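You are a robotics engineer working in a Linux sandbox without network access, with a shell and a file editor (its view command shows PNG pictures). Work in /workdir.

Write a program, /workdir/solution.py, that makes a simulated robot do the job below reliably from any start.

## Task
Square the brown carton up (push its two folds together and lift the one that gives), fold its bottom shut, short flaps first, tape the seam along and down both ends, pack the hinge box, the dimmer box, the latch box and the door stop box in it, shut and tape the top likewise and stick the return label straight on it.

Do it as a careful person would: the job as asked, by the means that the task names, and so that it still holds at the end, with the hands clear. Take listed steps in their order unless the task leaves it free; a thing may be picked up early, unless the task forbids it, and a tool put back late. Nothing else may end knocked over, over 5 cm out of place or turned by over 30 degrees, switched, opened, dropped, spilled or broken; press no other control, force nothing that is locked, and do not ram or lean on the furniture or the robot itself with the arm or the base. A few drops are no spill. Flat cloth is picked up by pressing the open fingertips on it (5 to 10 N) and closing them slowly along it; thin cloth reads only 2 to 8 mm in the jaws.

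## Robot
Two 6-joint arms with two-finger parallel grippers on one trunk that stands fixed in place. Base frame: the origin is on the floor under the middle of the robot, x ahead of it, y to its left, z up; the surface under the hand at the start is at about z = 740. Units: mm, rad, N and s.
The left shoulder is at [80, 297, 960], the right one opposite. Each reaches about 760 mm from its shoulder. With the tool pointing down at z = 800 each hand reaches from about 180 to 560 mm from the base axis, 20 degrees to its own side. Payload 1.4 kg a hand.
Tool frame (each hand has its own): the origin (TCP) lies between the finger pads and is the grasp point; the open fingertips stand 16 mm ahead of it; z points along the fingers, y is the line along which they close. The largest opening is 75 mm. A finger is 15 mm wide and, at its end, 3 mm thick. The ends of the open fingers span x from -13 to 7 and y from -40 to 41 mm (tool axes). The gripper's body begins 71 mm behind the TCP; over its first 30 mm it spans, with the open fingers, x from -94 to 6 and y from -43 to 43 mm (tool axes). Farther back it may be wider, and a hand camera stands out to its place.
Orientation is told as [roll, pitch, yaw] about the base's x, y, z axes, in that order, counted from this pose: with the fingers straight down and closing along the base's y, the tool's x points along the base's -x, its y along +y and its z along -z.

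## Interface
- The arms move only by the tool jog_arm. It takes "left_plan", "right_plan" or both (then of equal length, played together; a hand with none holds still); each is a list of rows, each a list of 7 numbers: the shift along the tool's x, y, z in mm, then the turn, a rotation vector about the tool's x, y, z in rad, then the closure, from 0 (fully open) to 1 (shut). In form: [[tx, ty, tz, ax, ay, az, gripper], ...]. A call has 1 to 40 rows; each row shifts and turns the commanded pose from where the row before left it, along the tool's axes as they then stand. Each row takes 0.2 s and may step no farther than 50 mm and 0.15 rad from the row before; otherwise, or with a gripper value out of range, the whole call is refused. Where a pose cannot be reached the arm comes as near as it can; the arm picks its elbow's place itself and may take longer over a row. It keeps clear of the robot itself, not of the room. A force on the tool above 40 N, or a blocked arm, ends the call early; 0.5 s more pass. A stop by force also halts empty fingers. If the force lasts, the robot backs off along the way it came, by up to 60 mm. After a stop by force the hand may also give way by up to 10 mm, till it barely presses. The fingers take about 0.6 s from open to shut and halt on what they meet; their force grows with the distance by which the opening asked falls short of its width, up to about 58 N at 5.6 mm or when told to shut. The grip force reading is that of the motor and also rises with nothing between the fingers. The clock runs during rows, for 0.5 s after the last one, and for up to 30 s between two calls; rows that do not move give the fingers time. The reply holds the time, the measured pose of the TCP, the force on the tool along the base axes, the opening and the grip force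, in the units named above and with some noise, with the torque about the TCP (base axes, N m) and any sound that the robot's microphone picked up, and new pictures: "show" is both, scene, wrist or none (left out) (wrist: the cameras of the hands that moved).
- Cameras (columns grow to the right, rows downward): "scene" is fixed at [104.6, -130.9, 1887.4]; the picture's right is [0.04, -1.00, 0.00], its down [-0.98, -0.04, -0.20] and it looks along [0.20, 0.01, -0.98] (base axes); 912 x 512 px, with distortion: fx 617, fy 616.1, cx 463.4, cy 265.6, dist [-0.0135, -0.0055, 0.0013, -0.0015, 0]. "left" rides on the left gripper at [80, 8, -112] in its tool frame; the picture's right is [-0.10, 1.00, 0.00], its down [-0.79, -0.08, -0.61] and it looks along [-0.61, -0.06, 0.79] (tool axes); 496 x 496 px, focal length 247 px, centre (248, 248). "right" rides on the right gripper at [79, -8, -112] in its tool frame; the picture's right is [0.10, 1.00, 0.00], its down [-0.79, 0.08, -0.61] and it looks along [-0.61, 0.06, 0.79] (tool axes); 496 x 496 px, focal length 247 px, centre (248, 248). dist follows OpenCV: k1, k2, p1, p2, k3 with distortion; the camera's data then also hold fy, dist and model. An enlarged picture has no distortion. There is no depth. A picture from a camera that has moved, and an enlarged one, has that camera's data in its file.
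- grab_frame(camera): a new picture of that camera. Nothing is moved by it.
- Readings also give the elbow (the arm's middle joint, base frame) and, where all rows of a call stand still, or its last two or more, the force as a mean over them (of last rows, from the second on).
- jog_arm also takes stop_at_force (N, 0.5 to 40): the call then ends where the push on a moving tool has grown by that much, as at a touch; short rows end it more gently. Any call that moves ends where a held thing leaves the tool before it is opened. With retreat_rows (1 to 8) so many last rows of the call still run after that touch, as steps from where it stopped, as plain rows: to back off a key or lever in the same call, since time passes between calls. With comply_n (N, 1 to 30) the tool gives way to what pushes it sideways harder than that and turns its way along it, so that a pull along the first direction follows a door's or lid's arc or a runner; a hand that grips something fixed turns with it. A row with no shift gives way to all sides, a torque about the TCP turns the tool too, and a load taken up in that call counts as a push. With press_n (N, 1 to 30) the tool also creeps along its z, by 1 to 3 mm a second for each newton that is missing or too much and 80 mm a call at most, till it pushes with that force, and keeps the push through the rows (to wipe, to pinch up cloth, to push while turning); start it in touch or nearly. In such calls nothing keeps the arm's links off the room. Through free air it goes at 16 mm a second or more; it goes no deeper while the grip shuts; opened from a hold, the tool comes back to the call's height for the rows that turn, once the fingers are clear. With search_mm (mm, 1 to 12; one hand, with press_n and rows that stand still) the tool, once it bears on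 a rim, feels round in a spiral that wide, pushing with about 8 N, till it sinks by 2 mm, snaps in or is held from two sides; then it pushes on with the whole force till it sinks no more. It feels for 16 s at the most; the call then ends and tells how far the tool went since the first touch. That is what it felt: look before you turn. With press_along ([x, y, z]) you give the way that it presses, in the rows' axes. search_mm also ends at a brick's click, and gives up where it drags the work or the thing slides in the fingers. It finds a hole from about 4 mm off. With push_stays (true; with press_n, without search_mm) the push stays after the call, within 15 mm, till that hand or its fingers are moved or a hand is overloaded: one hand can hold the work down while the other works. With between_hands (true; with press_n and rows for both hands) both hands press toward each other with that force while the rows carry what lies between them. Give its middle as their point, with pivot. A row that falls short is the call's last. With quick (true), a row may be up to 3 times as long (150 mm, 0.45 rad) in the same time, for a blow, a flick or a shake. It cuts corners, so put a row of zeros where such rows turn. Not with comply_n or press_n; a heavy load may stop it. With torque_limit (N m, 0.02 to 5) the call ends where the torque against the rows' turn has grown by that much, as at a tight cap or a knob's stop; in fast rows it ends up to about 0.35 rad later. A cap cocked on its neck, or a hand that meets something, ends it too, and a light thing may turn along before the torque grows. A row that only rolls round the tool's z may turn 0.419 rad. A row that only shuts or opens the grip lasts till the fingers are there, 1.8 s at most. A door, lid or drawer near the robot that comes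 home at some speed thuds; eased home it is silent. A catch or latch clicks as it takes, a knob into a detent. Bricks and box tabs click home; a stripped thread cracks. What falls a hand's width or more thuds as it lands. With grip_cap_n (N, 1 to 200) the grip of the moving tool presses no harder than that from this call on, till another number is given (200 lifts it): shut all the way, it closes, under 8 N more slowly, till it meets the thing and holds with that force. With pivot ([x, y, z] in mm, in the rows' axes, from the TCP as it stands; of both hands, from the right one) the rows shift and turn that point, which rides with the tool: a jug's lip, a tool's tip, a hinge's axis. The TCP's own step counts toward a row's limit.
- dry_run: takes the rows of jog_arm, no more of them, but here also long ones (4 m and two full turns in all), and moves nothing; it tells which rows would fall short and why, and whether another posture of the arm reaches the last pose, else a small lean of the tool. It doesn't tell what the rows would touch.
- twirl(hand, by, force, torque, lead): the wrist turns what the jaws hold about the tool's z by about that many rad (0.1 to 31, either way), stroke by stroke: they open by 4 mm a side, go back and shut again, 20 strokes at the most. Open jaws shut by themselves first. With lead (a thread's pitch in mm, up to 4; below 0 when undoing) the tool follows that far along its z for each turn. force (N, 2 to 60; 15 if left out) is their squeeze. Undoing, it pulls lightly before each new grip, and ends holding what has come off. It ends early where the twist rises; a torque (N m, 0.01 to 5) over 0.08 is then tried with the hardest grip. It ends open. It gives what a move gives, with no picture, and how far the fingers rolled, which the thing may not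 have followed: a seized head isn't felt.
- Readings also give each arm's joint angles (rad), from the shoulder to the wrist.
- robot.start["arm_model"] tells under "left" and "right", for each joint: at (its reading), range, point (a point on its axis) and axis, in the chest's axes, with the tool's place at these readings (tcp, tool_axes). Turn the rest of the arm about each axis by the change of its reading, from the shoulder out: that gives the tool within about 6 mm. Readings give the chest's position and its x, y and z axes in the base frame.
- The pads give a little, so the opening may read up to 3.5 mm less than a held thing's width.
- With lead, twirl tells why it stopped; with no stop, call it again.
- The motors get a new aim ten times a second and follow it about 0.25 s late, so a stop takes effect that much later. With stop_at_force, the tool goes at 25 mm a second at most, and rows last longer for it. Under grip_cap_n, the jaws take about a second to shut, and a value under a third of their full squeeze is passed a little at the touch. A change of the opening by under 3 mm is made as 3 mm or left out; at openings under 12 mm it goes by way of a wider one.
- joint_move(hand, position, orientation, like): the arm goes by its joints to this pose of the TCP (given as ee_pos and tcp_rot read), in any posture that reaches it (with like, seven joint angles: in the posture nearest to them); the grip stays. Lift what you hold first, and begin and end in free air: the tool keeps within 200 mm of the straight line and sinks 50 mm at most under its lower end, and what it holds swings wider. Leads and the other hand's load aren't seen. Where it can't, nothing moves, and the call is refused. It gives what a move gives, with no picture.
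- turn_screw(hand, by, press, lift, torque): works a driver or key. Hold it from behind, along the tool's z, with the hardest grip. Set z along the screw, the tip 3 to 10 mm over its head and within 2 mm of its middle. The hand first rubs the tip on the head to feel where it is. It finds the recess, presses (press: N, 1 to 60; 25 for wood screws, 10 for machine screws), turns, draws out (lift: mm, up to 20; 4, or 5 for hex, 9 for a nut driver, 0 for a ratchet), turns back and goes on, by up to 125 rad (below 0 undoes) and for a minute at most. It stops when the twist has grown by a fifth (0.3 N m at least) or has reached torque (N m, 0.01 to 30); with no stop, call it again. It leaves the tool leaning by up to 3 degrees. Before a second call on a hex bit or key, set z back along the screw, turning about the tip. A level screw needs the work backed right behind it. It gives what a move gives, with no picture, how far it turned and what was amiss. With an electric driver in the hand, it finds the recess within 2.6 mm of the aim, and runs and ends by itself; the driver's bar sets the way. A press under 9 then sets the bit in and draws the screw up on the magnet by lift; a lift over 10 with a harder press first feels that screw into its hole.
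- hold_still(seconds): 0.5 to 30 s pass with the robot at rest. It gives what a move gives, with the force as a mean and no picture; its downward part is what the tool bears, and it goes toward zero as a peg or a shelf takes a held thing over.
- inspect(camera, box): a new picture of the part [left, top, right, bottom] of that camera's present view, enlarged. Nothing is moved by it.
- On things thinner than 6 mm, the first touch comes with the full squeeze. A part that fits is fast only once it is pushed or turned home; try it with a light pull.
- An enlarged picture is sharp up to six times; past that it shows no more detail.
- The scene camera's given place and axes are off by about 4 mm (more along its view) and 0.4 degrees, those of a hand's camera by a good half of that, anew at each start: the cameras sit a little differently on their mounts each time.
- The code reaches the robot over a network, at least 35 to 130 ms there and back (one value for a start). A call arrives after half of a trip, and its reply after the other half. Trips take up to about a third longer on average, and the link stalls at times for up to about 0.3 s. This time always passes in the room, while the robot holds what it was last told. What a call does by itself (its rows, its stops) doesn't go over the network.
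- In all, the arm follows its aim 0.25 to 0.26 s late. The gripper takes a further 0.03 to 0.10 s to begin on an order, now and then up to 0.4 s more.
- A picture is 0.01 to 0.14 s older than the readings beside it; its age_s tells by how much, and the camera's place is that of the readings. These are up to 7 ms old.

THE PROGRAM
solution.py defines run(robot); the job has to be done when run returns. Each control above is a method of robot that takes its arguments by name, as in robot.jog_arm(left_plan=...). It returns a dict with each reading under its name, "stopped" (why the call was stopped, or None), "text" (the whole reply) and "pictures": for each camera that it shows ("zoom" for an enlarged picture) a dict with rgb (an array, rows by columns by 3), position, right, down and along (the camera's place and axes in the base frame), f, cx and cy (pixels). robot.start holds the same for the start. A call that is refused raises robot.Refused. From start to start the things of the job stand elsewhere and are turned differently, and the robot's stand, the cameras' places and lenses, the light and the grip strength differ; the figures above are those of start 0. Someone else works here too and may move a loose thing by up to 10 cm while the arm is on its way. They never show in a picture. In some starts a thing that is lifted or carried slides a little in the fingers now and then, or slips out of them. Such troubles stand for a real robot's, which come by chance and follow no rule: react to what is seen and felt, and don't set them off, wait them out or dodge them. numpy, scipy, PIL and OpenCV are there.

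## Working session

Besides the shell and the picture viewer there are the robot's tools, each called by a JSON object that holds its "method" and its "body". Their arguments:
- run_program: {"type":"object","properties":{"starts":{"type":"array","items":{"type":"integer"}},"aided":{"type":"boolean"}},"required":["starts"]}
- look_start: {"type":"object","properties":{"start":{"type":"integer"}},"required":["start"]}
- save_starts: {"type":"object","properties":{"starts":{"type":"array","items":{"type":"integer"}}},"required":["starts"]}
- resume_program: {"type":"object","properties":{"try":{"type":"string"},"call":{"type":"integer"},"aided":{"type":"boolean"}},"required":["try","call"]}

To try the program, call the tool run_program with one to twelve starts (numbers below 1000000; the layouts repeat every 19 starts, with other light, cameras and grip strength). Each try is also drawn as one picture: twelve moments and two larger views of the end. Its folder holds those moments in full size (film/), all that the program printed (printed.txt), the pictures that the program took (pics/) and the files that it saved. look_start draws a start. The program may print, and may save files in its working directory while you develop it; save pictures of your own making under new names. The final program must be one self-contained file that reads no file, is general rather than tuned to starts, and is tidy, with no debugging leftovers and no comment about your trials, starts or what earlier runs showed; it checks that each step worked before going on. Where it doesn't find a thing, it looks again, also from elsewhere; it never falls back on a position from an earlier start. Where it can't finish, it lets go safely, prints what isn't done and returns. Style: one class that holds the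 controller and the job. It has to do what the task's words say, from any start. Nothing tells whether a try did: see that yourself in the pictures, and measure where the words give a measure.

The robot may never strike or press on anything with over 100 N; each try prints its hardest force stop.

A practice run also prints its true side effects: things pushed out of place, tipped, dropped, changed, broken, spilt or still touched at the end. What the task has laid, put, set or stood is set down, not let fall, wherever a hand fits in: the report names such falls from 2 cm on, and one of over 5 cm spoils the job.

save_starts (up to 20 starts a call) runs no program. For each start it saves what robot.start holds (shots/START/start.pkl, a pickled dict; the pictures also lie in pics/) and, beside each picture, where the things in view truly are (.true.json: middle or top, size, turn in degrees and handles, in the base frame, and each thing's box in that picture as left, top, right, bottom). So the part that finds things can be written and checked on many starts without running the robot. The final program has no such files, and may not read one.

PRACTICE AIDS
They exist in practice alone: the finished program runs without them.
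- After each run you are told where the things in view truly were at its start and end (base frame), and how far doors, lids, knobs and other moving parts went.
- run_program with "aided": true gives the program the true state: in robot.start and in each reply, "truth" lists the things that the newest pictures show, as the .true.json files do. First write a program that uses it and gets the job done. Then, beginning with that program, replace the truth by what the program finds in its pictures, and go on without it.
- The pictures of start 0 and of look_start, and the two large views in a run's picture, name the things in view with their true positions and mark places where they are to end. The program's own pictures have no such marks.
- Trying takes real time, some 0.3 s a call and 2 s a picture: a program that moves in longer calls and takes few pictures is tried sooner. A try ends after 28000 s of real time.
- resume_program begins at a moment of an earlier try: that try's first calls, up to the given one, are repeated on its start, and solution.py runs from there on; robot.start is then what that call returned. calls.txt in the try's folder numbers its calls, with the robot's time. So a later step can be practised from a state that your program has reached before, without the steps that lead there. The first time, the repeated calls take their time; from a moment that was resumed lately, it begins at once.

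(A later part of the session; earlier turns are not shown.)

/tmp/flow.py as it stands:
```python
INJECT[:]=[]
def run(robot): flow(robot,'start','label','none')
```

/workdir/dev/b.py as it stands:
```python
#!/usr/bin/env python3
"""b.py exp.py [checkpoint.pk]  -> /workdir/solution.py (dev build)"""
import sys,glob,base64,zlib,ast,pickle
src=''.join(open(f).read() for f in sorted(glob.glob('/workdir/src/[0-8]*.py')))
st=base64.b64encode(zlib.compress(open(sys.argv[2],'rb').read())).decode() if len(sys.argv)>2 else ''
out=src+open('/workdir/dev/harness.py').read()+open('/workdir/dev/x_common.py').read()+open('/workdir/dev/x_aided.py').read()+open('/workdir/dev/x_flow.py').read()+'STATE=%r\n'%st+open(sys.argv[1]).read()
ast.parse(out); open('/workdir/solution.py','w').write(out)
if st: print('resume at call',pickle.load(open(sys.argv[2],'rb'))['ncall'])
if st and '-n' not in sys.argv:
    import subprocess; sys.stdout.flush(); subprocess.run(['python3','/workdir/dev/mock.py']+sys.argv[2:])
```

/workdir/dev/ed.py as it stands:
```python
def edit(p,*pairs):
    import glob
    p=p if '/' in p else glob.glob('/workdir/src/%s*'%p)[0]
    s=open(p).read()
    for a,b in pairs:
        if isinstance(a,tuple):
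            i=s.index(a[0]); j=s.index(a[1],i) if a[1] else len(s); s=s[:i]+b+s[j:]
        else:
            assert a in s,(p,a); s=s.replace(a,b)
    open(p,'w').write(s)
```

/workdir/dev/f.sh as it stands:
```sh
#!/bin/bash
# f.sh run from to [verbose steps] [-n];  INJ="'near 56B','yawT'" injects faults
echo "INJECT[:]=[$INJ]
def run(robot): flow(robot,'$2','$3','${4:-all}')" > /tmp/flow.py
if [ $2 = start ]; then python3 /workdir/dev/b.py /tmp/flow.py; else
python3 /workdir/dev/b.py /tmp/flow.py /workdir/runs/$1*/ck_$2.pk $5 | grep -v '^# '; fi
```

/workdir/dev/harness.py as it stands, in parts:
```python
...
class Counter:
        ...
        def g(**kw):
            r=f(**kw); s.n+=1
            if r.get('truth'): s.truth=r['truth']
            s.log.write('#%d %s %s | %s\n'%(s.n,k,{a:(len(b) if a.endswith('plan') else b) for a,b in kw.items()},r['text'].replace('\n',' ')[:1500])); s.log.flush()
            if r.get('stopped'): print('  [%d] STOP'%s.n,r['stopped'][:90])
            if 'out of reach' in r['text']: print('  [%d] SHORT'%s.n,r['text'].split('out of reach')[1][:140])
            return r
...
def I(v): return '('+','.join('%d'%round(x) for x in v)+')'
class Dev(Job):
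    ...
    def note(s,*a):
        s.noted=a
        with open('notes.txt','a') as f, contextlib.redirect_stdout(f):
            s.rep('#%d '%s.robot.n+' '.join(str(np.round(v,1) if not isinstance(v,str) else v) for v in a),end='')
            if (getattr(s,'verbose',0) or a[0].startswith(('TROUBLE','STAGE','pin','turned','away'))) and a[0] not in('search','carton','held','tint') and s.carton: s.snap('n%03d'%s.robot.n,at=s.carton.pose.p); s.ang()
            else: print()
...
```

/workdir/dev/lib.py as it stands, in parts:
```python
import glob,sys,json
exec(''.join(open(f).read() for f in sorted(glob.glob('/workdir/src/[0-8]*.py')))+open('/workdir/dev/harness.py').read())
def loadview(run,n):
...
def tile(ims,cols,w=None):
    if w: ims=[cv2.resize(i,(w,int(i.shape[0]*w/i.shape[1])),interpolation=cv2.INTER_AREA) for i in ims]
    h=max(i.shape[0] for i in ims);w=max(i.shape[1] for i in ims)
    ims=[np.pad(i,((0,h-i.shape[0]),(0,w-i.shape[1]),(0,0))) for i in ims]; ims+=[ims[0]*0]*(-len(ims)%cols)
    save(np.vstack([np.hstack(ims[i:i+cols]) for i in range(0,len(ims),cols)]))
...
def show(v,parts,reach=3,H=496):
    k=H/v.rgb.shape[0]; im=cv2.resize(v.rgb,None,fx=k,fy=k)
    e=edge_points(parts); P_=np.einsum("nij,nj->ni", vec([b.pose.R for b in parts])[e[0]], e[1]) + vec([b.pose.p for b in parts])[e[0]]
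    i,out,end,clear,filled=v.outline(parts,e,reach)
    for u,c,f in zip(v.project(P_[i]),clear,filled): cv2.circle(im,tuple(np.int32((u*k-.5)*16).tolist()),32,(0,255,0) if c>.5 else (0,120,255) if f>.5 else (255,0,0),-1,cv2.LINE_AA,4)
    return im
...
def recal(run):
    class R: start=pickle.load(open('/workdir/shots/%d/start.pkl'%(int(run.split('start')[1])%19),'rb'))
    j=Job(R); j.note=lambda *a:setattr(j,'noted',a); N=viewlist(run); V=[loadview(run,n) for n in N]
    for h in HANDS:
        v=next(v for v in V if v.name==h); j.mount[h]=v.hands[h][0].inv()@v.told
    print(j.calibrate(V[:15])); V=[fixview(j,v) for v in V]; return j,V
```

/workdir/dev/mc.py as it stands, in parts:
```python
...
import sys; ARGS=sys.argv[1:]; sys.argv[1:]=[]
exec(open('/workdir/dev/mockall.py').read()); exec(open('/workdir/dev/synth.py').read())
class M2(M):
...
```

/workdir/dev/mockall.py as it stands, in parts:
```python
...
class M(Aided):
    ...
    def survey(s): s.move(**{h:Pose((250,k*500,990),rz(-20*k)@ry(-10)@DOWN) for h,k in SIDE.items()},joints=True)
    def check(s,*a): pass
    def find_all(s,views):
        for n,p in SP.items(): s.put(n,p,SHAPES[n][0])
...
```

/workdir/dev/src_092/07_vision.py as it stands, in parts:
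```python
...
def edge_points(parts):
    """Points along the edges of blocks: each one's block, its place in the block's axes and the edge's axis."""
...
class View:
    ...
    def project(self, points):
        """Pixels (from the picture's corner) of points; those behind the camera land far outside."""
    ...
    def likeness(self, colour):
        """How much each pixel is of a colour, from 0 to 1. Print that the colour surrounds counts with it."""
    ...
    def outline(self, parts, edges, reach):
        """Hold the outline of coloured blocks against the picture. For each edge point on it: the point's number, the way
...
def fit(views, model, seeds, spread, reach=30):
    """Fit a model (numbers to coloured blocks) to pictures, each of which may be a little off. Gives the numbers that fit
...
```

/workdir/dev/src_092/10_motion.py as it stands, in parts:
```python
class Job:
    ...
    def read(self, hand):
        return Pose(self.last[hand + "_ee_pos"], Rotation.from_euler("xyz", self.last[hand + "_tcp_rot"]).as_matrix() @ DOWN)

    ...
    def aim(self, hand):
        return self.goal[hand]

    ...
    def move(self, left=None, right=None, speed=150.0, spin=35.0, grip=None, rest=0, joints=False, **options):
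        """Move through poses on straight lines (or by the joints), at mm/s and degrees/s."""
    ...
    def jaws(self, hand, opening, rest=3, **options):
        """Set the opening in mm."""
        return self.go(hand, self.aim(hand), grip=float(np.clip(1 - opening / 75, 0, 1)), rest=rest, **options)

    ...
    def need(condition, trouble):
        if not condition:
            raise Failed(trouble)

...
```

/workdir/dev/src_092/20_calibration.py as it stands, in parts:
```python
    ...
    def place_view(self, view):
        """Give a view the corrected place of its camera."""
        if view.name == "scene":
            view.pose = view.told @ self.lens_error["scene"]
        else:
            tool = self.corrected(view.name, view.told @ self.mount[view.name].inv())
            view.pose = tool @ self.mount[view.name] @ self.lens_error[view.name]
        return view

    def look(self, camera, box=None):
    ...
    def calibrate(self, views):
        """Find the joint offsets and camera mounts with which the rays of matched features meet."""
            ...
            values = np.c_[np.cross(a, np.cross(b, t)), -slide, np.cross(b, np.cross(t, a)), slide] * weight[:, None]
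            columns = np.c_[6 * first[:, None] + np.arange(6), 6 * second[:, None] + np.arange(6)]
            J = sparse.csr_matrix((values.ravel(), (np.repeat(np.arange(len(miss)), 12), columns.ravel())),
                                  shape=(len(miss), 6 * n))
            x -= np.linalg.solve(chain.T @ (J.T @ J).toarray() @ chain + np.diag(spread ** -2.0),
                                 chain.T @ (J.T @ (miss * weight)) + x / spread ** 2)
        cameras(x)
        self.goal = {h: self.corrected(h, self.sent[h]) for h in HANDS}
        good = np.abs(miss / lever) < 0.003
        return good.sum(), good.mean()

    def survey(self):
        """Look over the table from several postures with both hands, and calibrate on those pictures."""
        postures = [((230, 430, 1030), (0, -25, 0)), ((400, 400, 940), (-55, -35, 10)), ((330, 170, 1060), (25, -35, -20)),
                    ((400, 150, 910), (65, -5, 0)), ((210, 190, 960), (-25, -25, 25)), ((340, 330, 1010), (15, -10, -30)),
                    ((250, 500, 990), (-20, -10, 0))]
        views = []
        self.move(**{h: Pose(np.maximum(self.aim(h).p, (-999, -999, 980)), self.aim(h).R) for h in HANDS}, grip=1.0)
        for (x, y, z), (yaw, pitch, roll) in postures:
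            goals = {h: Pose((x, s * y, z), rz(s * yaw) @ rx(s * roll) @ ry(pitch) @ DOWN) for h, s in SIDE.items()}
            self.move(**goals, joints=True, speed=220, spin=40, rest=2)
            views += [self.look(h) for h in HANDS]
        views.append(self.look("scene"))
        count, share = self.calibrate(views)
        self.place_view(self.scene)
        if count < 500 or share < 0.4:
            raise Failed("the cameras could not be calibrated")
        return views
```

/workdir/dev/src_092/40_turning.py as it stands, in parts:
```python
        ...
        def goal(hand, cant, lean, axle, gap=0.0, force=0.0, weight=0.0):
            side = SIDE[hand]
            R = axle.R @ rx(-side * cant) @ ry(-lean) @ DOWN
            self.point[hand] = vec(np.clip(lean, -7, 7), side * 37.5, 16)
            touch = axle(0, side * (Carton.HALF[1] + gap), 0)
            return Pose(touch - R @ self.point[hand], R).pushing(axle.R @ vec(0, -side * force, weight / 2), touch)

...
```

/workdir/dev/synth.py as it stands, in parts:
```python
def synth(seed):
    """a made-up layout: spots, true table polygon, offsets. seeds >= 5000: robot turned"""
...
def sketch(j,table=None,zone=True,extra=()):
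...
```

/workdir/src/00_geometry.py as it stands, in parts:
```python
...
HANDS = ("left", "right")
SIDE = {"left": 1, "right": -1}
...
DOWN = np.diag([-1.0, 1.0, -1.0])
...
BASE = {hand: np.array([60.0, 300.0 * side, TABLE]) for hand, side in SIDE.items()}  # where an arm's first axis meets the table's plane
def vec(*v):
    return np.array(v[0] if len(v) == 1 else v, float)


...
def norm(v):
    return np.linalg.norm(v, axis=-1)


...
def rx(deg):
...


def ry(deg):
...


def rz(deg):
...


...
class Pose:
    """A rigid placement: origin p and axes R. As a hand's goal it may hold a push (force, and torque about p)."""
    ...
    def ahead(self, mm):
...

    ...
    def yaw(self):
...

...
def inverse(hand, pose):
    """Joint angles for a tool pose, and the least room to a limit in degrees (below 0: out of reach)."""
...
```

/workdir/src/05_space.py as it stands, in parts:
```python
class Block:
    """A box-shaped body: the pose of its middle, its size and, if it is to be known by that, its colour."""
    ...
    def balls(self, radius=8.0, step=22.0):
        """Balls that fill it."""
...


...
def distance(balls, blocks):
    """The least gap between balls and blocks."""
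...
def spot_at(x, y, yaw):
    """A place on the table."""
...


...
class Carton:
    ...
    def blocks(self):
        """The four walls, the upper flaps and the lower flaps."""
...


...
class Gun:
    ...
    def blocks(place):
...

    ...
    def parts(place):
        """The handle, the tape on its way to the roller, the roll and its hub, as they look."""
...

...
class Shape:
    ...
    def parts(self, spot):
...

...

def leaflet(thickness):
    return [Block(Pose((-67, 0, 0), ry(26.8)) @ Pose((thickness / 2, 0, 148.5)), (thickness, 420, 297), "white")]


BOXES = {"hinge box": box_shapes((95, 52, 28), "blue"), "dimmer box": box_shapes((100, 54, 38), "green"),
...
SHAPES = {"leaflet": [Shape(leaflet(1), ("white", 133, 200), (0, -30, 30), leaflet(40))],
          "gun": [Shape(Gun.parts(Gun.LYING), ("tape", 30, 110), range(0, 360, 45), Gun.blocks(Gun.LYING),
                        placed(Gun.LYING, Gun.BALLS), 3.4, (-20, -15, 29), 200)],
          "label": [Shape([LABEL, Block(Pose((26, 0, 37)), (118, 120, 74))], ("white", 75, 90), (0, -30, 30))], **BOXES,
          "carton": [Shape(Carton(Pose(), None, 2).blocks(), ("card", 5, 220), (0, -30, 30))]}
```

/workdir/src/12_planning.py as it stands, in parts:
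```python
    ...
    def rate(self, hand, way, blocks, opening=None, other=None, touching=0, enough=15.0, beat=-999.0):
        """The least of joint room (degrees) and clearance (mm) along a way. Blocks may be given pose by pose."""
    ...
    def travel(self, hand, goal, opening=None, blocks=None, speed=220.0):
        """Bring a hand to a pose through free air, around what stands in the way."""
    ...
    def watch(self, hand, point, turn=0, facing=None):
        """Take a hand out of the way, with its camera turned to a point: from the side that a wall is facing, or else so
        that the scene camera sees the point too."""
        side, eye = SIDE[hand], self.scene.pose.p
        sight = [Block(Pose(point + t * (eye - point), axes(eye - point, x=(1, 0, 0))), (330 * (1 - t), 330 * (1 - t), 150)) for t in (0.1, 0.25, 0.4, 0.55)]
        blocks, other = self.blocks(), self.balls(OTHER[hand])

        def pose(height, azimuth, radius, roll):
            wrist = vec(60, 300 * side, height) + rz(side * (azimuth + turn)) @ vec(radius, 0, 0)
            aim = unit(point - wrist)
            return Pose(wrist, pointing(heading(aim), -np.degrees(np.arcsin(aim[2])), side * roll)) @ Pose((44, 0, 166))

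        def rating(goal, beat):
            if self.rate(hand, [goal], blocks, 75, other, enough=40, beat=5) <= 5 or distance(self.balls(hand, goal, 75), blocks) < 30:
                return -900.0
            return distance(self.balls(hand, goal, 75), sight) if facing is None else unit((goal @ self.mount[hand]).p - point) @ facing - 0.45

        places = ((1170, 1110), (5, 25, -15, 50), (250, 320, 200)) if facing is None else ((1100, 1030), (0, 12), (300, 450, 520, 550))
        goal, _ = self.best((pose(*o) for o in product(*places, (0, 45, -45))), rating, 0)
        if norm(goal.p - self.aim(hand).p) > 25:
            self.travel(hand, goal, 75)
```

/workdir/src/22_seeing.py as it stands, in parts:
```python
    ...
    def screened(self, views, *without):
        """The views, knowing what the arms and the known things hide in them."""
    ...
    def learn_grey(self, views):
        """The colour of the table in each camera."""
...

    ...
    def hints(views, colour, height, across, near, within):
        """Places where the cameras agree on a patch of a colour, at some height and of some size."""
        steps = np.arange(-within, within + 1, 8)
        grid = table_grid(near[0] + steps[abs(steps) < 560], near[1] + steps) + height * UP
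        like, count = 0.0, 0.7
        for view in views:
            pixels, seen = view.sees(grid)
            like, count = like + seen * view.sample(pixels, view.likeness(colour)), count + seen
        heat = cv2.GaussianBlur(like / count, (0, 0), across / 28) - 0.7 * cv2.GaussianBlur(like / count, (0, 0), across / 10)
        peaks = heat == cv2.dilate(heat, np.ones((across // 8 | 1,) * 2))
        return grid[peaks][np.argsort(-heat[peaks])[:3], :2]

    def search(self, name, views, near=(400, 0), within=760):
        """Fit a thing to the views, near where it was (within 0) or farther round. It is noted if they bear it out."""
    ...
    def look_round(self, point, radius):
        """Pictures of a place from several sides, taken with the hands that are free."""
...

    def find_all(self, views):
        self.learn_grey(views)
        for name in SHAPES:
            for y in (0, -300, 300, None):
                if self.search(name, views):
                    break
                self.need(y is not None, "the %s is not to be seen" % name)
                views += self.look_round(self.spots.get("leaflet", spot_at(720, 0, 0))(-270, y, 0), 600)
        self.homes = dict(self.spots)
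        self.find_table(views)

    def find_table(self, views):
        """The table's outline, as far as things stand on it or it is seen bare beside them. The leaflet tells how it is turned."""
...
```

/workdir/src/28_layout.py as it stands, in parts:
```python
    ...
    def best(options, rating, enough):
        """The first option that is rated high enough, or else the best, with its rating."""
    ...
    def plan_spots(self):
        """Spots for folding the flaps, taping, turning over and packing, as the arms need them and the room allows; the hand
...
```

View /tmp/m.png

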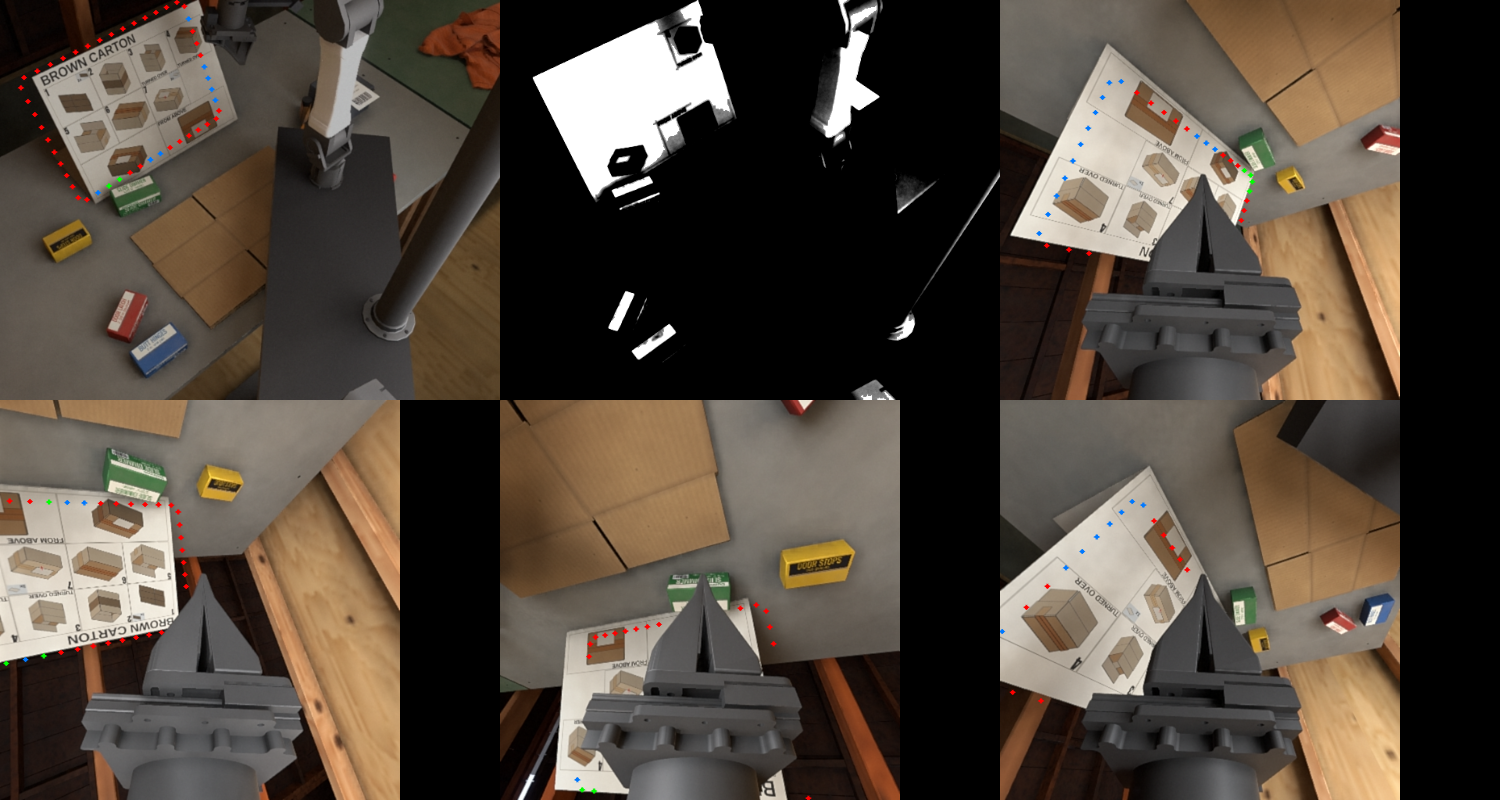

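```bash
cd /workdir && for f in runs/0[89]*/notes.txt; do grep -m1 "search leaflet" $f | awk -v f=$f '{sub(/.*start/,"",f); sub(/\/.*/,"",f); n=split($0,a,"]"); printf "%d:%d ", f%19, a[2]}'; done; echo; sed -n 72,96p src/07_vision.py; cat > /tmp/a.py <<'E'
exec(open('/workdir/dev/lib.py').read()); exec(open('/workdir/dev/synth.py').read())
j,V=recal('094_start18'); j.learn_grey(V[:15])
A=synth(4000)[0]; S=j.screened(V[:15])
def model(x): return [Block(spot_at(*x[:3])@Pose((-67,0,x[3]),ry(26.8+x[4]))@Pose((.5,0,148.5)),(1,420*(1+x[5]/100),297*(1+x[5]/100)),'white')]
for sp in ((.01,.01,.01),(10,3,.01),(10,3,3)):
    x,sc=fit(S,model,[(444,-484,-45,0,0,0)],(40,40,30,*sp),40); print(np.round(x,1),sc)
P_=model((444,-484,-45,0,0,0))
tile([show(V[14],P_,H=400)[:,150:550]]+[show(V[k],P_,H=400) for k in (1,5,13)]+[np.uint8(255*np.dstack([cv2.resize(V[k].likeness('white'),(400,400))]*3)) for k in (7,1,5,13)],4,300)
E
python3 /tmp/a.py
```

```text
10:71 13:66 15:74 16:80 17:70 2:77 5:85 9:74 1:75 15:74 16:79 17:70 2:78 3:52 4:68 5:85 7:83 9:74 15:75 16:78 17:71 2:78 3:56 8:75 9:74 15:75 16:78 17:69 2:77 3:56 8:75 9:75 15:74 17:70 2:77 5:85 15:74 17:70 2:76 5:85 0:79 1:76 2:81 3:58 4:71 5:80 6:76 7:81 8:78 9:76 5:79 9:77 10:77 12:78 13:65 14:65 15:81 16:78 17:72 18:24 5:79 9:77 12:78 15:81 0:80 1:79 2:73 3:60 2:73 4:69 5:82 6:76 7:82 8:78 9:74 10:69 18:27 18:22 
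            ahead = self.grid @ balls[:, :3].T
            hit = ahead > np.sqrt(norm(balls[:, :3]) ** 2 - balls[:, 3] ** 2)
            self.arm_depth = np.where(hit, ahead - balls[:, 3], 9999).min(1).reshape(rows, columns)
        depth = np.minimum(self.arm_depth, cast(self.pose.p, self.grid, blocks).min(0).reshape(self.arm_depth.shape))
        self.depth = cv2.erode(np.float32(depth), np.ones((3, 3)))
        return self

    def sees(self, points):
        """The pixels of points (rows by columns of them), and which of them are in sight."""
        pixels = self.project(points)
        return pixels, self.inside(pixels) & (self.sample(pixels, self.depth) > norm(points - self.pose.p) - 8)

    def likeness(self, colour):
        """How much each pixel is of a colour, from 0 to 1. Print that the colour surrounds counts with it."""
        if colour not in self.maps:
            hue, depth, light = cv2.split(cv2.cvtColor(np.float32(cv2.GaussianBlur(self.rgb, (0, 0), 0.7) / self.grey), cv2.COLOR_RGB2HSV))
            if colour == "white":
                like = ramp(light, 1.2, 1.6) * ramp(depth, 0.28, 0.14)
            else:
                middle, spread, least = COLOURS[colour]
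                like = ramp(depth, least - 0.08, least + 0.08) * ramp(abs(wrap(hue - middle)), 1.2 * spread, 0.8 * spread) * ramp(light, 0.1, 0.22)
            like = np.float32(like)
            if colour not in ("card", "tape"):
                patches = cv2.findContours(np.uint8(like > 0.5), cv2.RETR_EXTERNAL, cv2.CHAIN_APPROX_SIMPLE)[0]
                filled = np.zeros_like(like)
(np.int64(5027), np.float64(0.5477824997275799))
[ 442.8 -482.9  -45.4   -0.     0.     0. ] 0.26645606706548874
[ 437.8 -477.8  -45.2    6.1    3.8    0. ] 0.36496903941672804
[ 437.8 -477.8  -45.2    6.1    3.8    0. ] 0.36496903941672804
```

View /tmp/m.png

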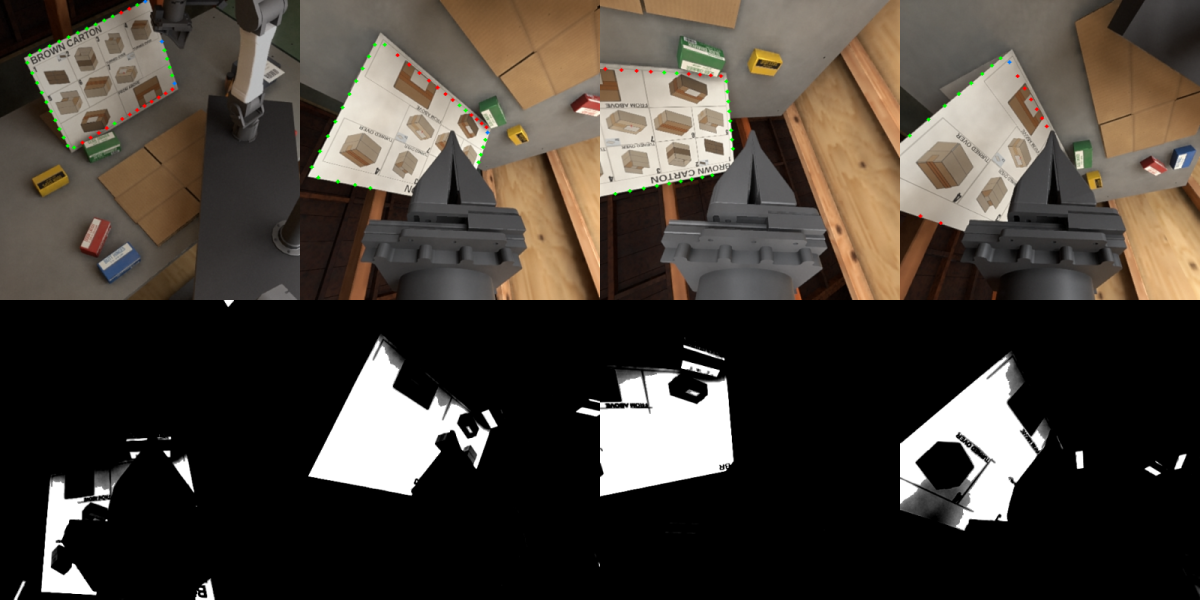

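```bash
cd /workdir && cat > /tmp/e.py <<'E'
exec(open('/workdir/dev/ed.py').read())
edit('05',('''def leaflet(thickness):
    return [Block(Pose((-67, 0, 0), ry(26.8)) @ Pose((thickness / 2, 0, 148.5)), (thickness, 420, 297), "white")]''',
'''def leaflet(thickness):
    """The propped-up leaflet. Its foot lies in shade and tells nothing."""
    foot = Pose((-67, 0, 0), ry(26.8))
    return [Block(foot @ Pose((thickness / 2, 0, 148.5)), (thickness, 420, 297), "white"), Block(foot.ahead(28), (4, 424, 60))]'''))
E
python3 /tmp/e.py; cat > /tmp/a.py <<'E'
exec(open('/workdir/dev/lib.py').read()); exec(open('/workdir/dev/synth.py').read())
for run in ('094_start18','094_start37'):
    j,V=recal(run); j.learn_grey(V[:15])
    for n in SHAPES: r=j.search(n,V[:15]); print(n,r,I(j.noted[3]),round(j.noted[4]),end='; ')
    print()
j.travel=lambda h,g,o:j.goal.__setitem__(h,g)
for y in (0,-300):
  pt=j.spots['leaflet'](-270,y,0)
  for turn in (25,0):
    j.watch('right',pt,turn); g=j.goal['right']; v=j.lens['right']; v.pose=g@j.mount['right']; print(I(pt),I(v.pose.p),I(np.degrees(inverse('right',g)[0])),I(v.project(vec(40,-480,770))),I(v.project(vec(-60,-420,770))),I(v.project(vec(80,-590,770))))
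E
python3 /tmp/a.py
```

```text
(np.int64(5027), np.float64(0.5477824997275799))
leaflet True (441,-482,-46) 65; gun False (236,761,274) -1; label False (528,-332,-32) -4; hinge box True (350,52,44) 58; dimmer box True (447,-297,32) 55; latch box True (417,-10,76) 34; door stop box True (571,-170,40) 59; carton True (269,-182,-46) 82; 
(np.int64(4251), np.float64(0.5215950920245399))
leaflet True (443,-477,-45) 67; gun False (228,777,307) -4; label True (-34,-625,-45) 86; hinge box True (348,54,44) 59; dimmer box True (446,-292,33) 57; latch box True (413,-6,77) 38; door stop box True (569,-164,41) 63; carton True (267,-180,-45) 84; 
(252,-286,740) (276,-451,1103) (-10,-15,112,85,84,-106) (488,31) (516,116) (578,-196)
(252,-286,740) (276,-451,1103) (-10,-15,112,85,84,-106) (488,31) (516,116) (578,-196)
(40,-498,740) (268,-397,1026) (-50,1,113,83,110,86) (230,167) (160,162) (296,215)
(40,-498,740) (268,-397,1026) (-50,1,113,83,110,86) (230,167) (160,162) (296,215)
```

```bash
cd /workdir && cat > /tmp/e.py <<'E'
exec(open('/workdir/dev/ed.py').read())
edit('22',(("        for name in SHAPES:\n            for y","        self.homes"),'''        for name in SHAPES:
            places = [self.spots.get("leaflet", spot_at(720, 0, 0))(-270, y, 0) for y in (-330, 330, 0)]
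            self.need(self.search(name, views) or any(look_again(name, place) for place in places), "the %s is not to be seen" % name)
'''),
('''    def find_all(self, views):
''','''    def find_all(self, views):
        def look_again(name, place):
            views.extend(self.look_round(place, 600))
            return self.search(name, views, place, 340) or self.search(name, views)

'''),("[:3], :2]","[:4], :2]"))
E
python3 /tmp/e.py; dev/f.sh 0 start label none
```

```text
(no output)
```

{"method": "run_program", "body": {"starts": [18,37], "aided": true}}

```text
start 18: the program ran to its end; ended at 56 s after 29 calls; force stops 0; side effects: none; picture: runs/095_start18/film.png
truly, at the start (base frame, mm): brown carton middle [276.0, -171.0, 742.0], turned -133.0 degrees; hinge box middle [347.0, 65.0, 754.0], turned -134.0 degrees; brown carton inside top [243.0, -140.0, 828.0], turned -133.0 degrees; dimmer box middle [461.0, -278.0, 759.0], turned -146.0 degrees; latch box middle [417.0, 6.0, 756.0], turned -101.0 degrees; door stop box middle [578.0, -145.0, 757.0], turned 43.0 degrees; return label middle [-12.0, -621.0, 815.0], turned -133.0 degrees; brown carton back top flap middle [228.0, -359.0, 752.0], turned to 0.0 degrees (shut 90.0, open 0.0); brown carton front top flap middle [344.0, -235.0, 742.0], turned to 0.0 degrees (shut 90.0, open 0.0); brown carton left top flap middle [365.0, -207.0, 749.0], turned to 0.0 degrees (shut 90.0, open 0.0); brown carton back wall middle [159.0, -295.0, 752.0], turned to 178.0 degrees (shut 90.0, open 0.0); brown carton left wall middle [300.0, -145.0, 749.0], turned to 2.0 degrees (shut 90.0, open 0.0); leaflet middle [475.0, -476.0, 873.0], turned -133.0 degrees; brown carton back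 bottom flap middle [91.0, -230.0, 752.0], turned to 0.0 degrees (shut 90.0, open 0.0); brown carton front bottom flap middle [208.0, -107.0, 742.0], turned to 0.0 degrees (shut 90.0, open 0.0); brown carton left bottom flap middle [235.0, -84.0, 749.0], turned to 0.0 degrees (shut 90.0, open 0.0)
truly, at the end (base frame, mm): brown carton middle [276.0, -171.0, 742.0], turned -133.0 degrees; hinge box middle [347.0, 65.0, 754.0], turned -134.0 degrees; brown carton inside top [243.0, -140.0, 828.0], turned -133.0 degrees; dimmer box middle [461.0, -278.0, 759.0], turned -146.0 degrees; latch box middle [417.0, 6.0, 756.0], turned -101.0 degrees; door stop box middle [578.0, -145.0, 757.0], turned 43.0 degrees; return label middle [-12.0, -621.0, 815.0], turned -133.0 degrees; red tape gun middle [21.0, -468.0, 769.0], turned -41.0 degrees; brown carton back top flap middle [228.0, -359.0, 752.0], turned to 0.0 degrees (shut 90.0, open 0.0); label feeder middle [7.0, -639.0, 777.0], turned -133.0 degrees; brown carton back wall middle [159.0, -295.0, 752.0], turned to 178.0 degrees (shut 90.0, open 0.0); brown carton back bottom flap middle [91.0, -230.0, 752.0], turned to 0.0 degrees (shut 90.0, open 0.0); leaflet middle [475.0, -476.0, 873.0], turned -133.0 degrees; brown carton front top flap middle [344.0, -235.0, 742.0], turned to 0.0 degrees (shut 90.0, open 0.0); brown carton left top flap middle [365.0, -207.0, 749.0], turned to 0.0 degrees (shut 90.0, open 0.0)
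truly, parts that move: brown carton back top flap turns from 90 (shut) to 0 (open) degrees: 0 at the start, 0 to 0 on the way, 0 at the end; brown carton front top flap turns from 90 (shut) to 0 (open) degrees: 0 at the start, 0 to 0 on the way, 0 at the end; brown carton left top flap turns from 90 (shut) to 0 (open) degrees: 0 at the start, 0 to 0 on the way, 0 at the end; brown carton back wall turns from 90 (shut) to 0 (open) degrees: 178 at the start, 178 to 178 on the way, 178 at the end; brown carton left wall turns from 90 (shut) to 0 (open) degrees: 2 at the start, 2 to 2 on the way, 2 at the end; brown carton back bottom flap turns from 90 (shut) to 0 (open) degrees: 0 at the start, 0 to 0 on the way, 0 at the end; brown carton front bottom flap turns from 90 (shut) to 0 (open) degrees: 0 at the start, 0 to 0 on the way, 0 at the end; brown carton left bottom flap turns from 90 (shut) to 0 (open) degrees: 0 at the start, 0 to 0 on the way, 0 at the end
  search #23 gun False sc-1 
  !! room left -48.8 call 24
  !! room left -37.1 call 29
  [29] SHORT , approached as far as the arm can: row 2 (row 2: joint 4, 6 at its end (1 is at the shoulder); short by 11.0 mm and 0.035 rad)
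right_ee_pos
FAILED in cal #29 Failed('the left arm was stopped on its way') [('find_all', 2520), ('find_all', 1147), ('<genexpr>', 1147), ('look_again', 1141), ('look_round', 1127)]

start 37: the program ran to its end; ended at 59 s after 29 calls; force stops 0; side effects: none; picture: runs/095_start37/film.png
truly, at the start (base frame, mm): hinge box middle [347.0, 65.0, 754.0], turned -134.0 degrees; brown carton inside top [243.0, -140.0, 828.0], turned -133.0 degrees; dimmer box middle [461.0, -278.0, 759.0], turned -146.0 degrees; latch box middle [417.0, 6.0, 756.0], turned -101.0 degrees; door stop box middle [578.0, -145.0, 757.0], turned 43.0 degrees; return label middle [-12.0, -621.0, 815.0], turned -133.0 degrees; brown carton left top flap middle [365.0, -207.0, 749.0], turned to 0.0 degrees (shut 90.0, open 0.0); brown carton front top flap middle [344.0, -235.0, 742.0], turned to 0.0 degrees (shut 90.0, open 0.0); leaflet middle [475.0, -476.0, 873.0], turned -133.0 degrees; brown carton back top flap middle [228.0, -359.0, 752.0], turned to 0.0 degrees (shut 90.0, open 0.0); brown carton left wall middle [300.0, -145.0, 749.0], turned to 2.0 degrees (shut 90.0, open 0.0); brown carton back wall middle [159.0, -295.0, 752.0], turned to 178.0 degrees (shut 90.0, open 0.0); brown carton left bottom flap middle [235.0, -84.0, 749.0], turned to 0.0 degrees (shut 90.0, open 0.0); brown carton front bottom flap middle [208.0, -107.0, 742.0], turned to 0.0 degrees (shut 90.0, open 0.0); brown carton back bottom flap middle [91.0, -230.0, 752.0], turned to 0.0 degrees (shut 90.0, open 0.0); red tape gun middle [21.0, -468.0, 769.0], turned -41.0 degrees
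truly, at the end (base frame, mm): brown carton middle [276.0, -171.0, 742.0], turned -133.0 degrees; hinge box middle [347.0, 65.0, 754.0], turned -134.0 degrees; brown carton inside top [243.0, -140.0, 828.0], turned -133.0 degrees; dimmer box middle [461.0, -278.0, 759.0], turned -146.0 degrees; latch box middle [417.0, 6.0, 756.0], turned -101.0 degrees; door stop box middle [578.0, -145.0, 757.0], turned 43.0 degrees; return label middle [-12.0, -621.0, 815.0], turned -133.0 degrees; brown carton back top flap middle [228.0, -359.0, 752.0], turned to 0.0 degrees (shut 90.0, open 0.0); red tape gun middle [21.0, -468.0, 769.0], turned -41.0 degrees; brown carton back wall middle [159.0, -295.0, 752.0], turned to 178.0 degrees (shut 90.0, open 0.0); label feeder middle [7.0, -639.0, 777.0], turned -133.0 degrees; leaflet middle [475.0, -476.0, 873.0], turned -133.0 degrees; brown carton back bottom flap middle [91.0, -230.0, 752.0], turned to 0.0 degrees (shut 90.0, open 0.0); brown carton front top flap middle [344.0, -235.0, 742.0], turned to 0.0 degrees (shut 90.0, open 0.0); brown carton left top flap middle [365.0, -207.0, 749.0], turned to 0.0 degrees (shut 90.0, open 0.0); brown carton left wall middle [300.0, -145.0, 749.0], turned to 2.0 degrees (shut 90.0, open 0.0)
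truly, parts that move: brown carton left top flap turns from 90 (shut) to 0 (open) degrees: 0 at the start, 0 to 0 on the way, 0 at the end; brown carton front top flap turns from 90 (shut) to 0 (open) degrees: 0 at the start, 0 to 0 on the way, 0 at the end; brown carton back top flap turns from 90 (shut) to 0 (open) degrees: 0 at the start, 0 to 0 on the way, 0 at the end; brown carton left wall turns from 90 (shut) to 0 (open) degrees: 2 at the start, 2 to 2 on the way, 2 at the end; brown carton back wall turns from 90 (shut) to 0 (open) degrees: 178 at the start, 178 to 178 on the way, 178 at the end; brown carton left bottom flap turns from 90 (shut) to 0 (open) degrees: 0 at the start, 0 to 0 on the way, 0 at the end; brown carton front bottom flap turns from 90 (shut) to 0 (open) degrees: 0 at the start, 0 to 0 on the way, 0 at the end; brown carton back bottom flap turns from 90 (shut) to 0 (open) degrees: 0 at the start, 0 to 0 on the way, 0 at the end
  search #23 gun False sc-3 
  !! room left -48.7 call 24
  !! room left -37.0 call 29
  [29] SHORT , approached as far as the arm can: row 4 (row 4: joint 4, 6 at its end (1 is at the shoulder); short by 47.0 mm and 0.122 rad)
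right_ee_pos
FAILED in cal #29 Failed('the left arm was stopped on its way') [('find_all', 2520), ('find_all', 1147), ('<genexpr>', 1147), ('look_again', 1141), ('look_round', 1127)]
```

```bash
cd /workdir && cat > /tmp/e.py <<'E'
exec(open('/workdir/dev/ed.py').read())
edit('12',('''        goal, _ = self.best((pose(*o)''','''        goal, found = self.best((pose(*o)'''),("if norm(goal.p - self.aim(hand).p) > 25:","if found > -900 and norm(goal.p - self.aim(hand).p) > 25:"))
E
python3 /tmp/e.py; cat > /tmp/a.py <<'E'
exec(open('/workdir/dev/lib.py').read()); exec(open('/workdir/dev/synth.py').read())
ims=[]
for run in ('095_start18','095_start37'):
    j,V=recal(run); j.learn_grey(V[:15]); print([(v.name,v.call) for v in V[15:]])
    for n in SHAPES:
        r=j.search(n,V,j.spots['leaflet'](-270,-330,0),340) if n=='gun' else j.search(n,V); print(n,r,I(j.noted[3]),round(j.noted[4]),end='; ')
    print(); j.find_table(V); j.plan_spots()
    v=[v for v in V if v.name=='right'][-1]; j.screened([v],'gun')
    ims+=[show(v,SHAPES['gun'][0].parts(j.spots['gun']),H=400), cv2.resize(sketch(j,synth(4000)[1]),(571,400))]
j.screened(V,'latch box'); P_=SHAPES['latch box'][0].parts(j.spots['latch box'])
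for k in (14,6):
    u=np.int32(V[k].project(P_[0].pose.p)*4); im=show(V[k],P_,H=V[k].rgb.shape[0]*4); r=200 if k==14 else 350; ims.insert(2 if k==14 else 5,cv2.resize(im[max(0,u[1]-r):u[1]+r,max(0,u[0]-r):u[0]+r],(400,400)))
tile(ims,3,440)
E
python3 /tmp/a.py
```

```text
(np.int64(5133), np.float64(0.5462381611152496))
[('scene', 26), ('left', 27), ('right', 28)]
leaflet True (440,-483,-46) 70; gun False (25,-487,315) 9; label True (-54,-624,-46) 46; hinge box True (349,50,44) 59; dimmer box True (446,-299,32) 54; latch box True (416,-11,77) 34; door stop box True (571,-172,40) 62; carton True (268,-184,-46) 79; Traceback (most recent call last):
  File "/tmp/a.py", line 7, in <module>
    print(); j.find_table(V); j.plan_spots()
                              ~~~~~~~~~~~~^^
  File "<string>", line 1397, in plan_spots
  File "<string>", line 1360, in best
  File "<string>", line 1385, in taping
KeyError: 'gun'
```

View /tmp/m.png

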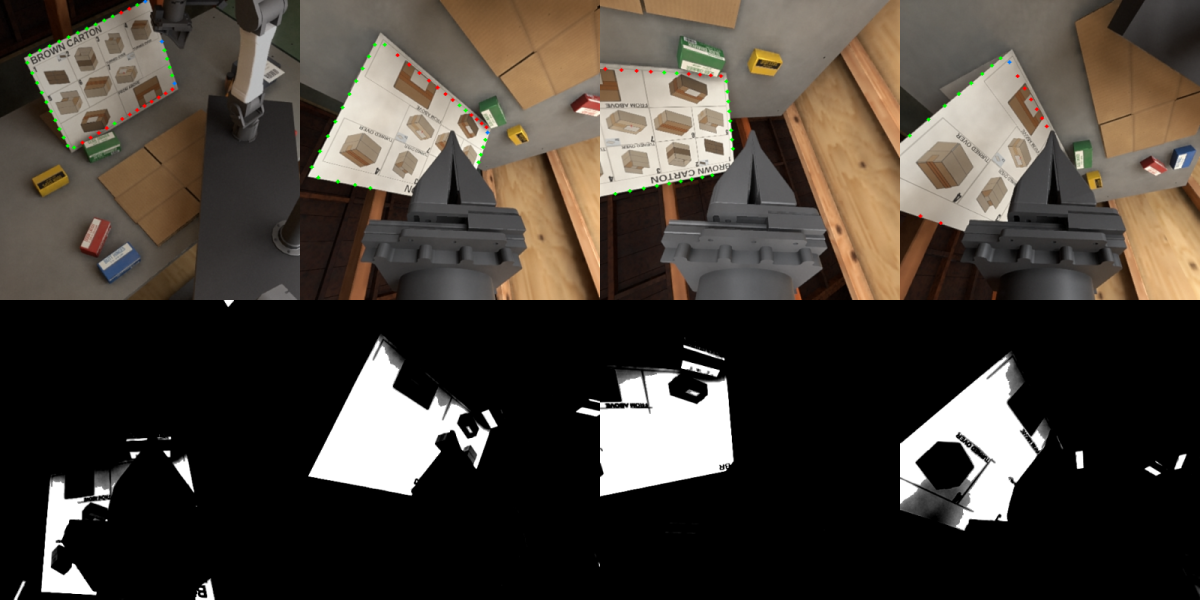

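```bash
cd /workdir && cat > /tmp/a.py <<'E'
exec(open('/workdir/dev/lib.py').read()); exec(open('/workdir/dev/synth.py').read())
j,V=recal('095_start18'); j.learn_grey(V[:15]); j.screened(V); ims=[]
print({h:np.round(np.degrees(o),1) for h,o in j.offset.items()})
for k,v in enumerate(V):
    for n,s in (('gun',(35,-485,-44)),('label',(-35,-622,-45)),('carton',(268,-184,-46))):
        P_=SHAPES[n][0].parts(spot_at(*s)); m=len(v.outline(P_,edge_points(P_),3)[0])
        if m and (n!='carton' or k>13):
            x,sc=fit([v],lambda x:SHAPES[n][0].parts(spot_at(*x)),[s],(40,40,30),36); print(k,v.name,n,m,I(x),round(sc,2))
            if n=='gun':
                u=np.int32(v.project(vec(20,-470,770))*2); im=show(v,P_,H=v.rgb.shape[0]*2); r=200 if v.name=='scene' else 300; ims.append(cv2.resize(im[max(0,u[1]-r):u[1]+r,max(0,u[0]-r):u[0]+r],(400,400)))
tile(ims,4,350)
E
python3 /tmp/a.py
```

```text
(np.int64(5133), np.float64(0.5462381611152496))
{'left': array([ 2.1, -0.2,  0.6, -4.8, -1.4,  0.1]), 'right': array([-2.6,  1.4, -0.6,  2.9,  1.5,  2.4])}
14 scene label 17 (-37,-624,-45) 0.7
14 scene carton 62 (266,-184,-44) 0.76
15 scene carton 62 (265,-183,-44) 0.75
16 left gun 9 (35,-485,-44) -0.26
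16 left carton 64 (267,-185,-46) 0.65
17 right gun 144 (24,-485,-40) 0.09
17 right label 33 (-58,-624,-46) 0.65
17 right carton 12 (267,-185,-46) 0.18
```

View /tmp/m.png

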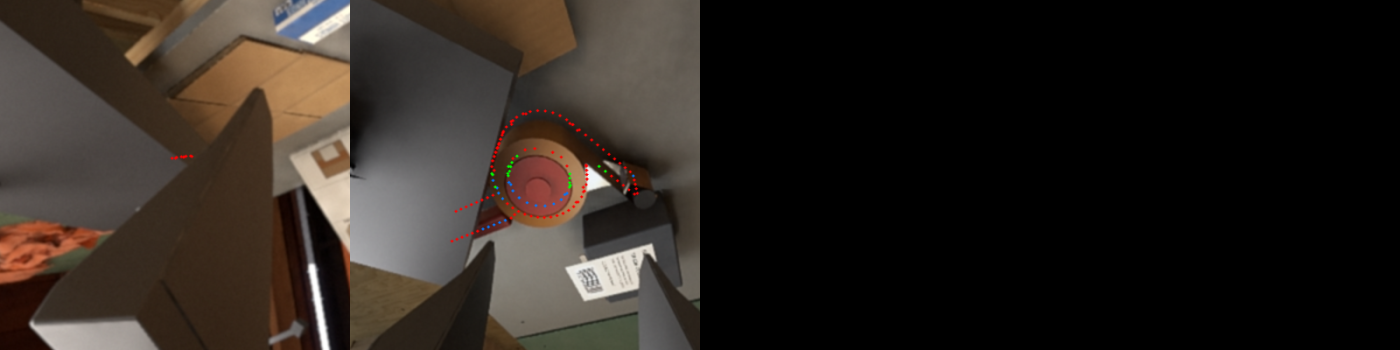

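```bash
cd /workdir && cat > /tmp/e.py <<'E'
exec(open('/workdir/dev/ed.py').read())
edit('20',(("        good = np.abs(miss / lever)",None),'''        self.place_view(self.scene)
        good = np.abs(miss / lever) < 0.003
        self.note("calibrated", good.sum(), 100 * good.mean(), *np.degrees([*self.offset.values()]))
        self.need(good.sum() > 500 and good.mean() > 0.3, "the cameras could not be calibrated")

    @staticmethod
    def lookouts(hand):
        postures = [((230, 430, 1030), (0, -25, 0)), ((400, 400, 940), (-55, -35, 10)), ((330, 170, 1060), (25, -35, -20)),
                    ((400, 150, 910), (65, -5, 0)), ((210, 190, 960), (-25, -25, 25)), ((340, 330, 1010), (15, -10, -30)),
                    ((250, 500, 990), (-20, -10, 0))]
        side = SIDE[hand]
        return [Pose((x, side * y, z), rz(side * yaw) @ rx(side * roll) @ ry(pitch) @ DOWN) for (x, y, z), (yaw, pitch, roll) in postures]

    def survey(self):
        """Look over the table from several postures with both hands, and calibrate on those pictures."""
        views = []
        self.move(**{h: Pose(np.maximum(self.aim(h).p, (-999, -999, 980)), self.aim(h).R) for h in HANDS}, grip=1.0)
        for left, right in zip(*map(self.lookouts, HANDS)):
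            self.move(left, right, joints=True, speed=220, spin=40, rest=2)
            views += [self.look(h) for h in HANDS]
        views.append(self.look("scene"))
        self.calibrate(views)
        return views

    def survey_aside(self, views, turn):
        """On a table that is turned the work reaches round to one side. Look there too, and calibrate anew."""
        hand = "left" if turn > 0 else "right"
        swing = Pose(BASE[hand], rz(1.6 * turn)) @ Pose(-BASE[hand])
        for pose in self.lookouts(hand)[::-1]:
            if self.rate(hand, [swing @ pose], self.blocks(), 0) > 3 and distance(self.balls(hand, swing @ pose), self.things["leaflet"]) > 25:
                self.travel(hand, swing @ pose)
                self.jaws(hand, 0, rest=1)
                views.append(self.look(hand))
        views.append(self.look("scene"))
        self.calibrate(views)

'''))
edit('22',('''        self.learn_grey(views)
''','''        self.learn_grey(views)
        if self.search("leaflet", views) and abs(self.spots["leaflet"].yaw()) > 22:
            self.survey_aside(views, self.spots["leaflet"].yaw())
'''))
edit('/workdir/dev/mockall.py',("    def check(s,*a): pass","    def check(s,*a): pass\n    def survey_aside(s,*a): pass"))
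E
python3 /tmp/e.py; sed -n 35,72p src/07_vision.py
```

```text
        self.size = vec(self.rgb.shape[1], self.rgb.shape[0])
        self.hands = self.balls = self.grey = self.grid = self.arm_depth = self.depth = None
        self.maps, self.strain = {}, 0.5

    def project(self, points):
        """Pixels (from the picture's corner) of points; those behind the camera land far outside."""
        d = (np.asarray(points, float) - self.pose.p) @ self.pose.R
        depth = np.maximum(d[..., 2], 1e-3)
        x, y = np.clip(d[..., 0] / depth, -50, 50), np.clip(d[..., 1] / depth, -50, 50)
        if self.dist is not None:
            k1, k2, p1, p2, k3 = self.dist
            r2 = np.minimum(x * x + y * y, 2.0)
            k = 1 + r2 * (k1 + r2 * (k2 + r2 * k3))
            x, y = x * k + 2 * p1 * x * y + p2 * (r2 + 2 * x * x), y * k + p1 * (r2 + 2 * y * y) + 2 * p2 * x * y
        return np.stack([x, y], -1) * self.f + self.c

    def rays(self, pixels):
        """Unit rays through pixels, in the camera's axes."""
        xy = (np.atleast_2d(pixels) - self.c) / self.f
        if self.dist is not None:
            xy = cv2.undistortPoints(xy[:, None], np.eye(3), self.dist)[:, 0]
        return unit(np.c_[xy, np.ones(len(xy))])

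    def inside(self, pixels, border=2):
        return ((pixels > border) & (pixels < self.size - border)).all(-1)

    def sample(self, pixels, image):
        uv = (pixels * image.shape[1] / self.size[0] - 0.5).astype(np.float32)
        return cv2.remap(image, uv[..., 0], uv[..., 1], cv2.INTER_LINEAR, borderMode=cv2.BORDER_REPLICATE)

    def screen(self, blocks):
        """Note how far the camera sees in each direction before the arms or these blocks are in the way."""
        if self.arm_depth is None:
            columns, rows = np.int32(self.size * 112 / self.size[1])
            self.grid = self.rays((np.mgrid[:rows, :columns][::-1].reshape(2, -1).T + 0.5) * self.size / (columns, rows)) @ self.pose.R.T
            balls = self.balls - np.r_[self.pose.p, -2]
            balls = balls[norm(balls[:, :3]) > balls[:, 3] + 25]
            ahead = self.grid @ balls[:, :3].T
```

```bash
cd /workdir && cat > /tmp/e.py <<'E'
exec(open('/workdir/dev/ed.py').read())
edit('20',('''@ self.lens_error[view.name]
        return view''','''@ self.lens_error[view.name]
        view.balls = view.arm_depth = None
        return view'''))
edit('/workdir/dev/harness.py',("str(np.round(v,1) if not isinstance(v,str) else v)","str(np.round(v,1) if not isinstance(v,str) else v)"))
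E
python3 /tmp/e.py; dev/f.sh 0 start label none
```

```text
(no output)
```

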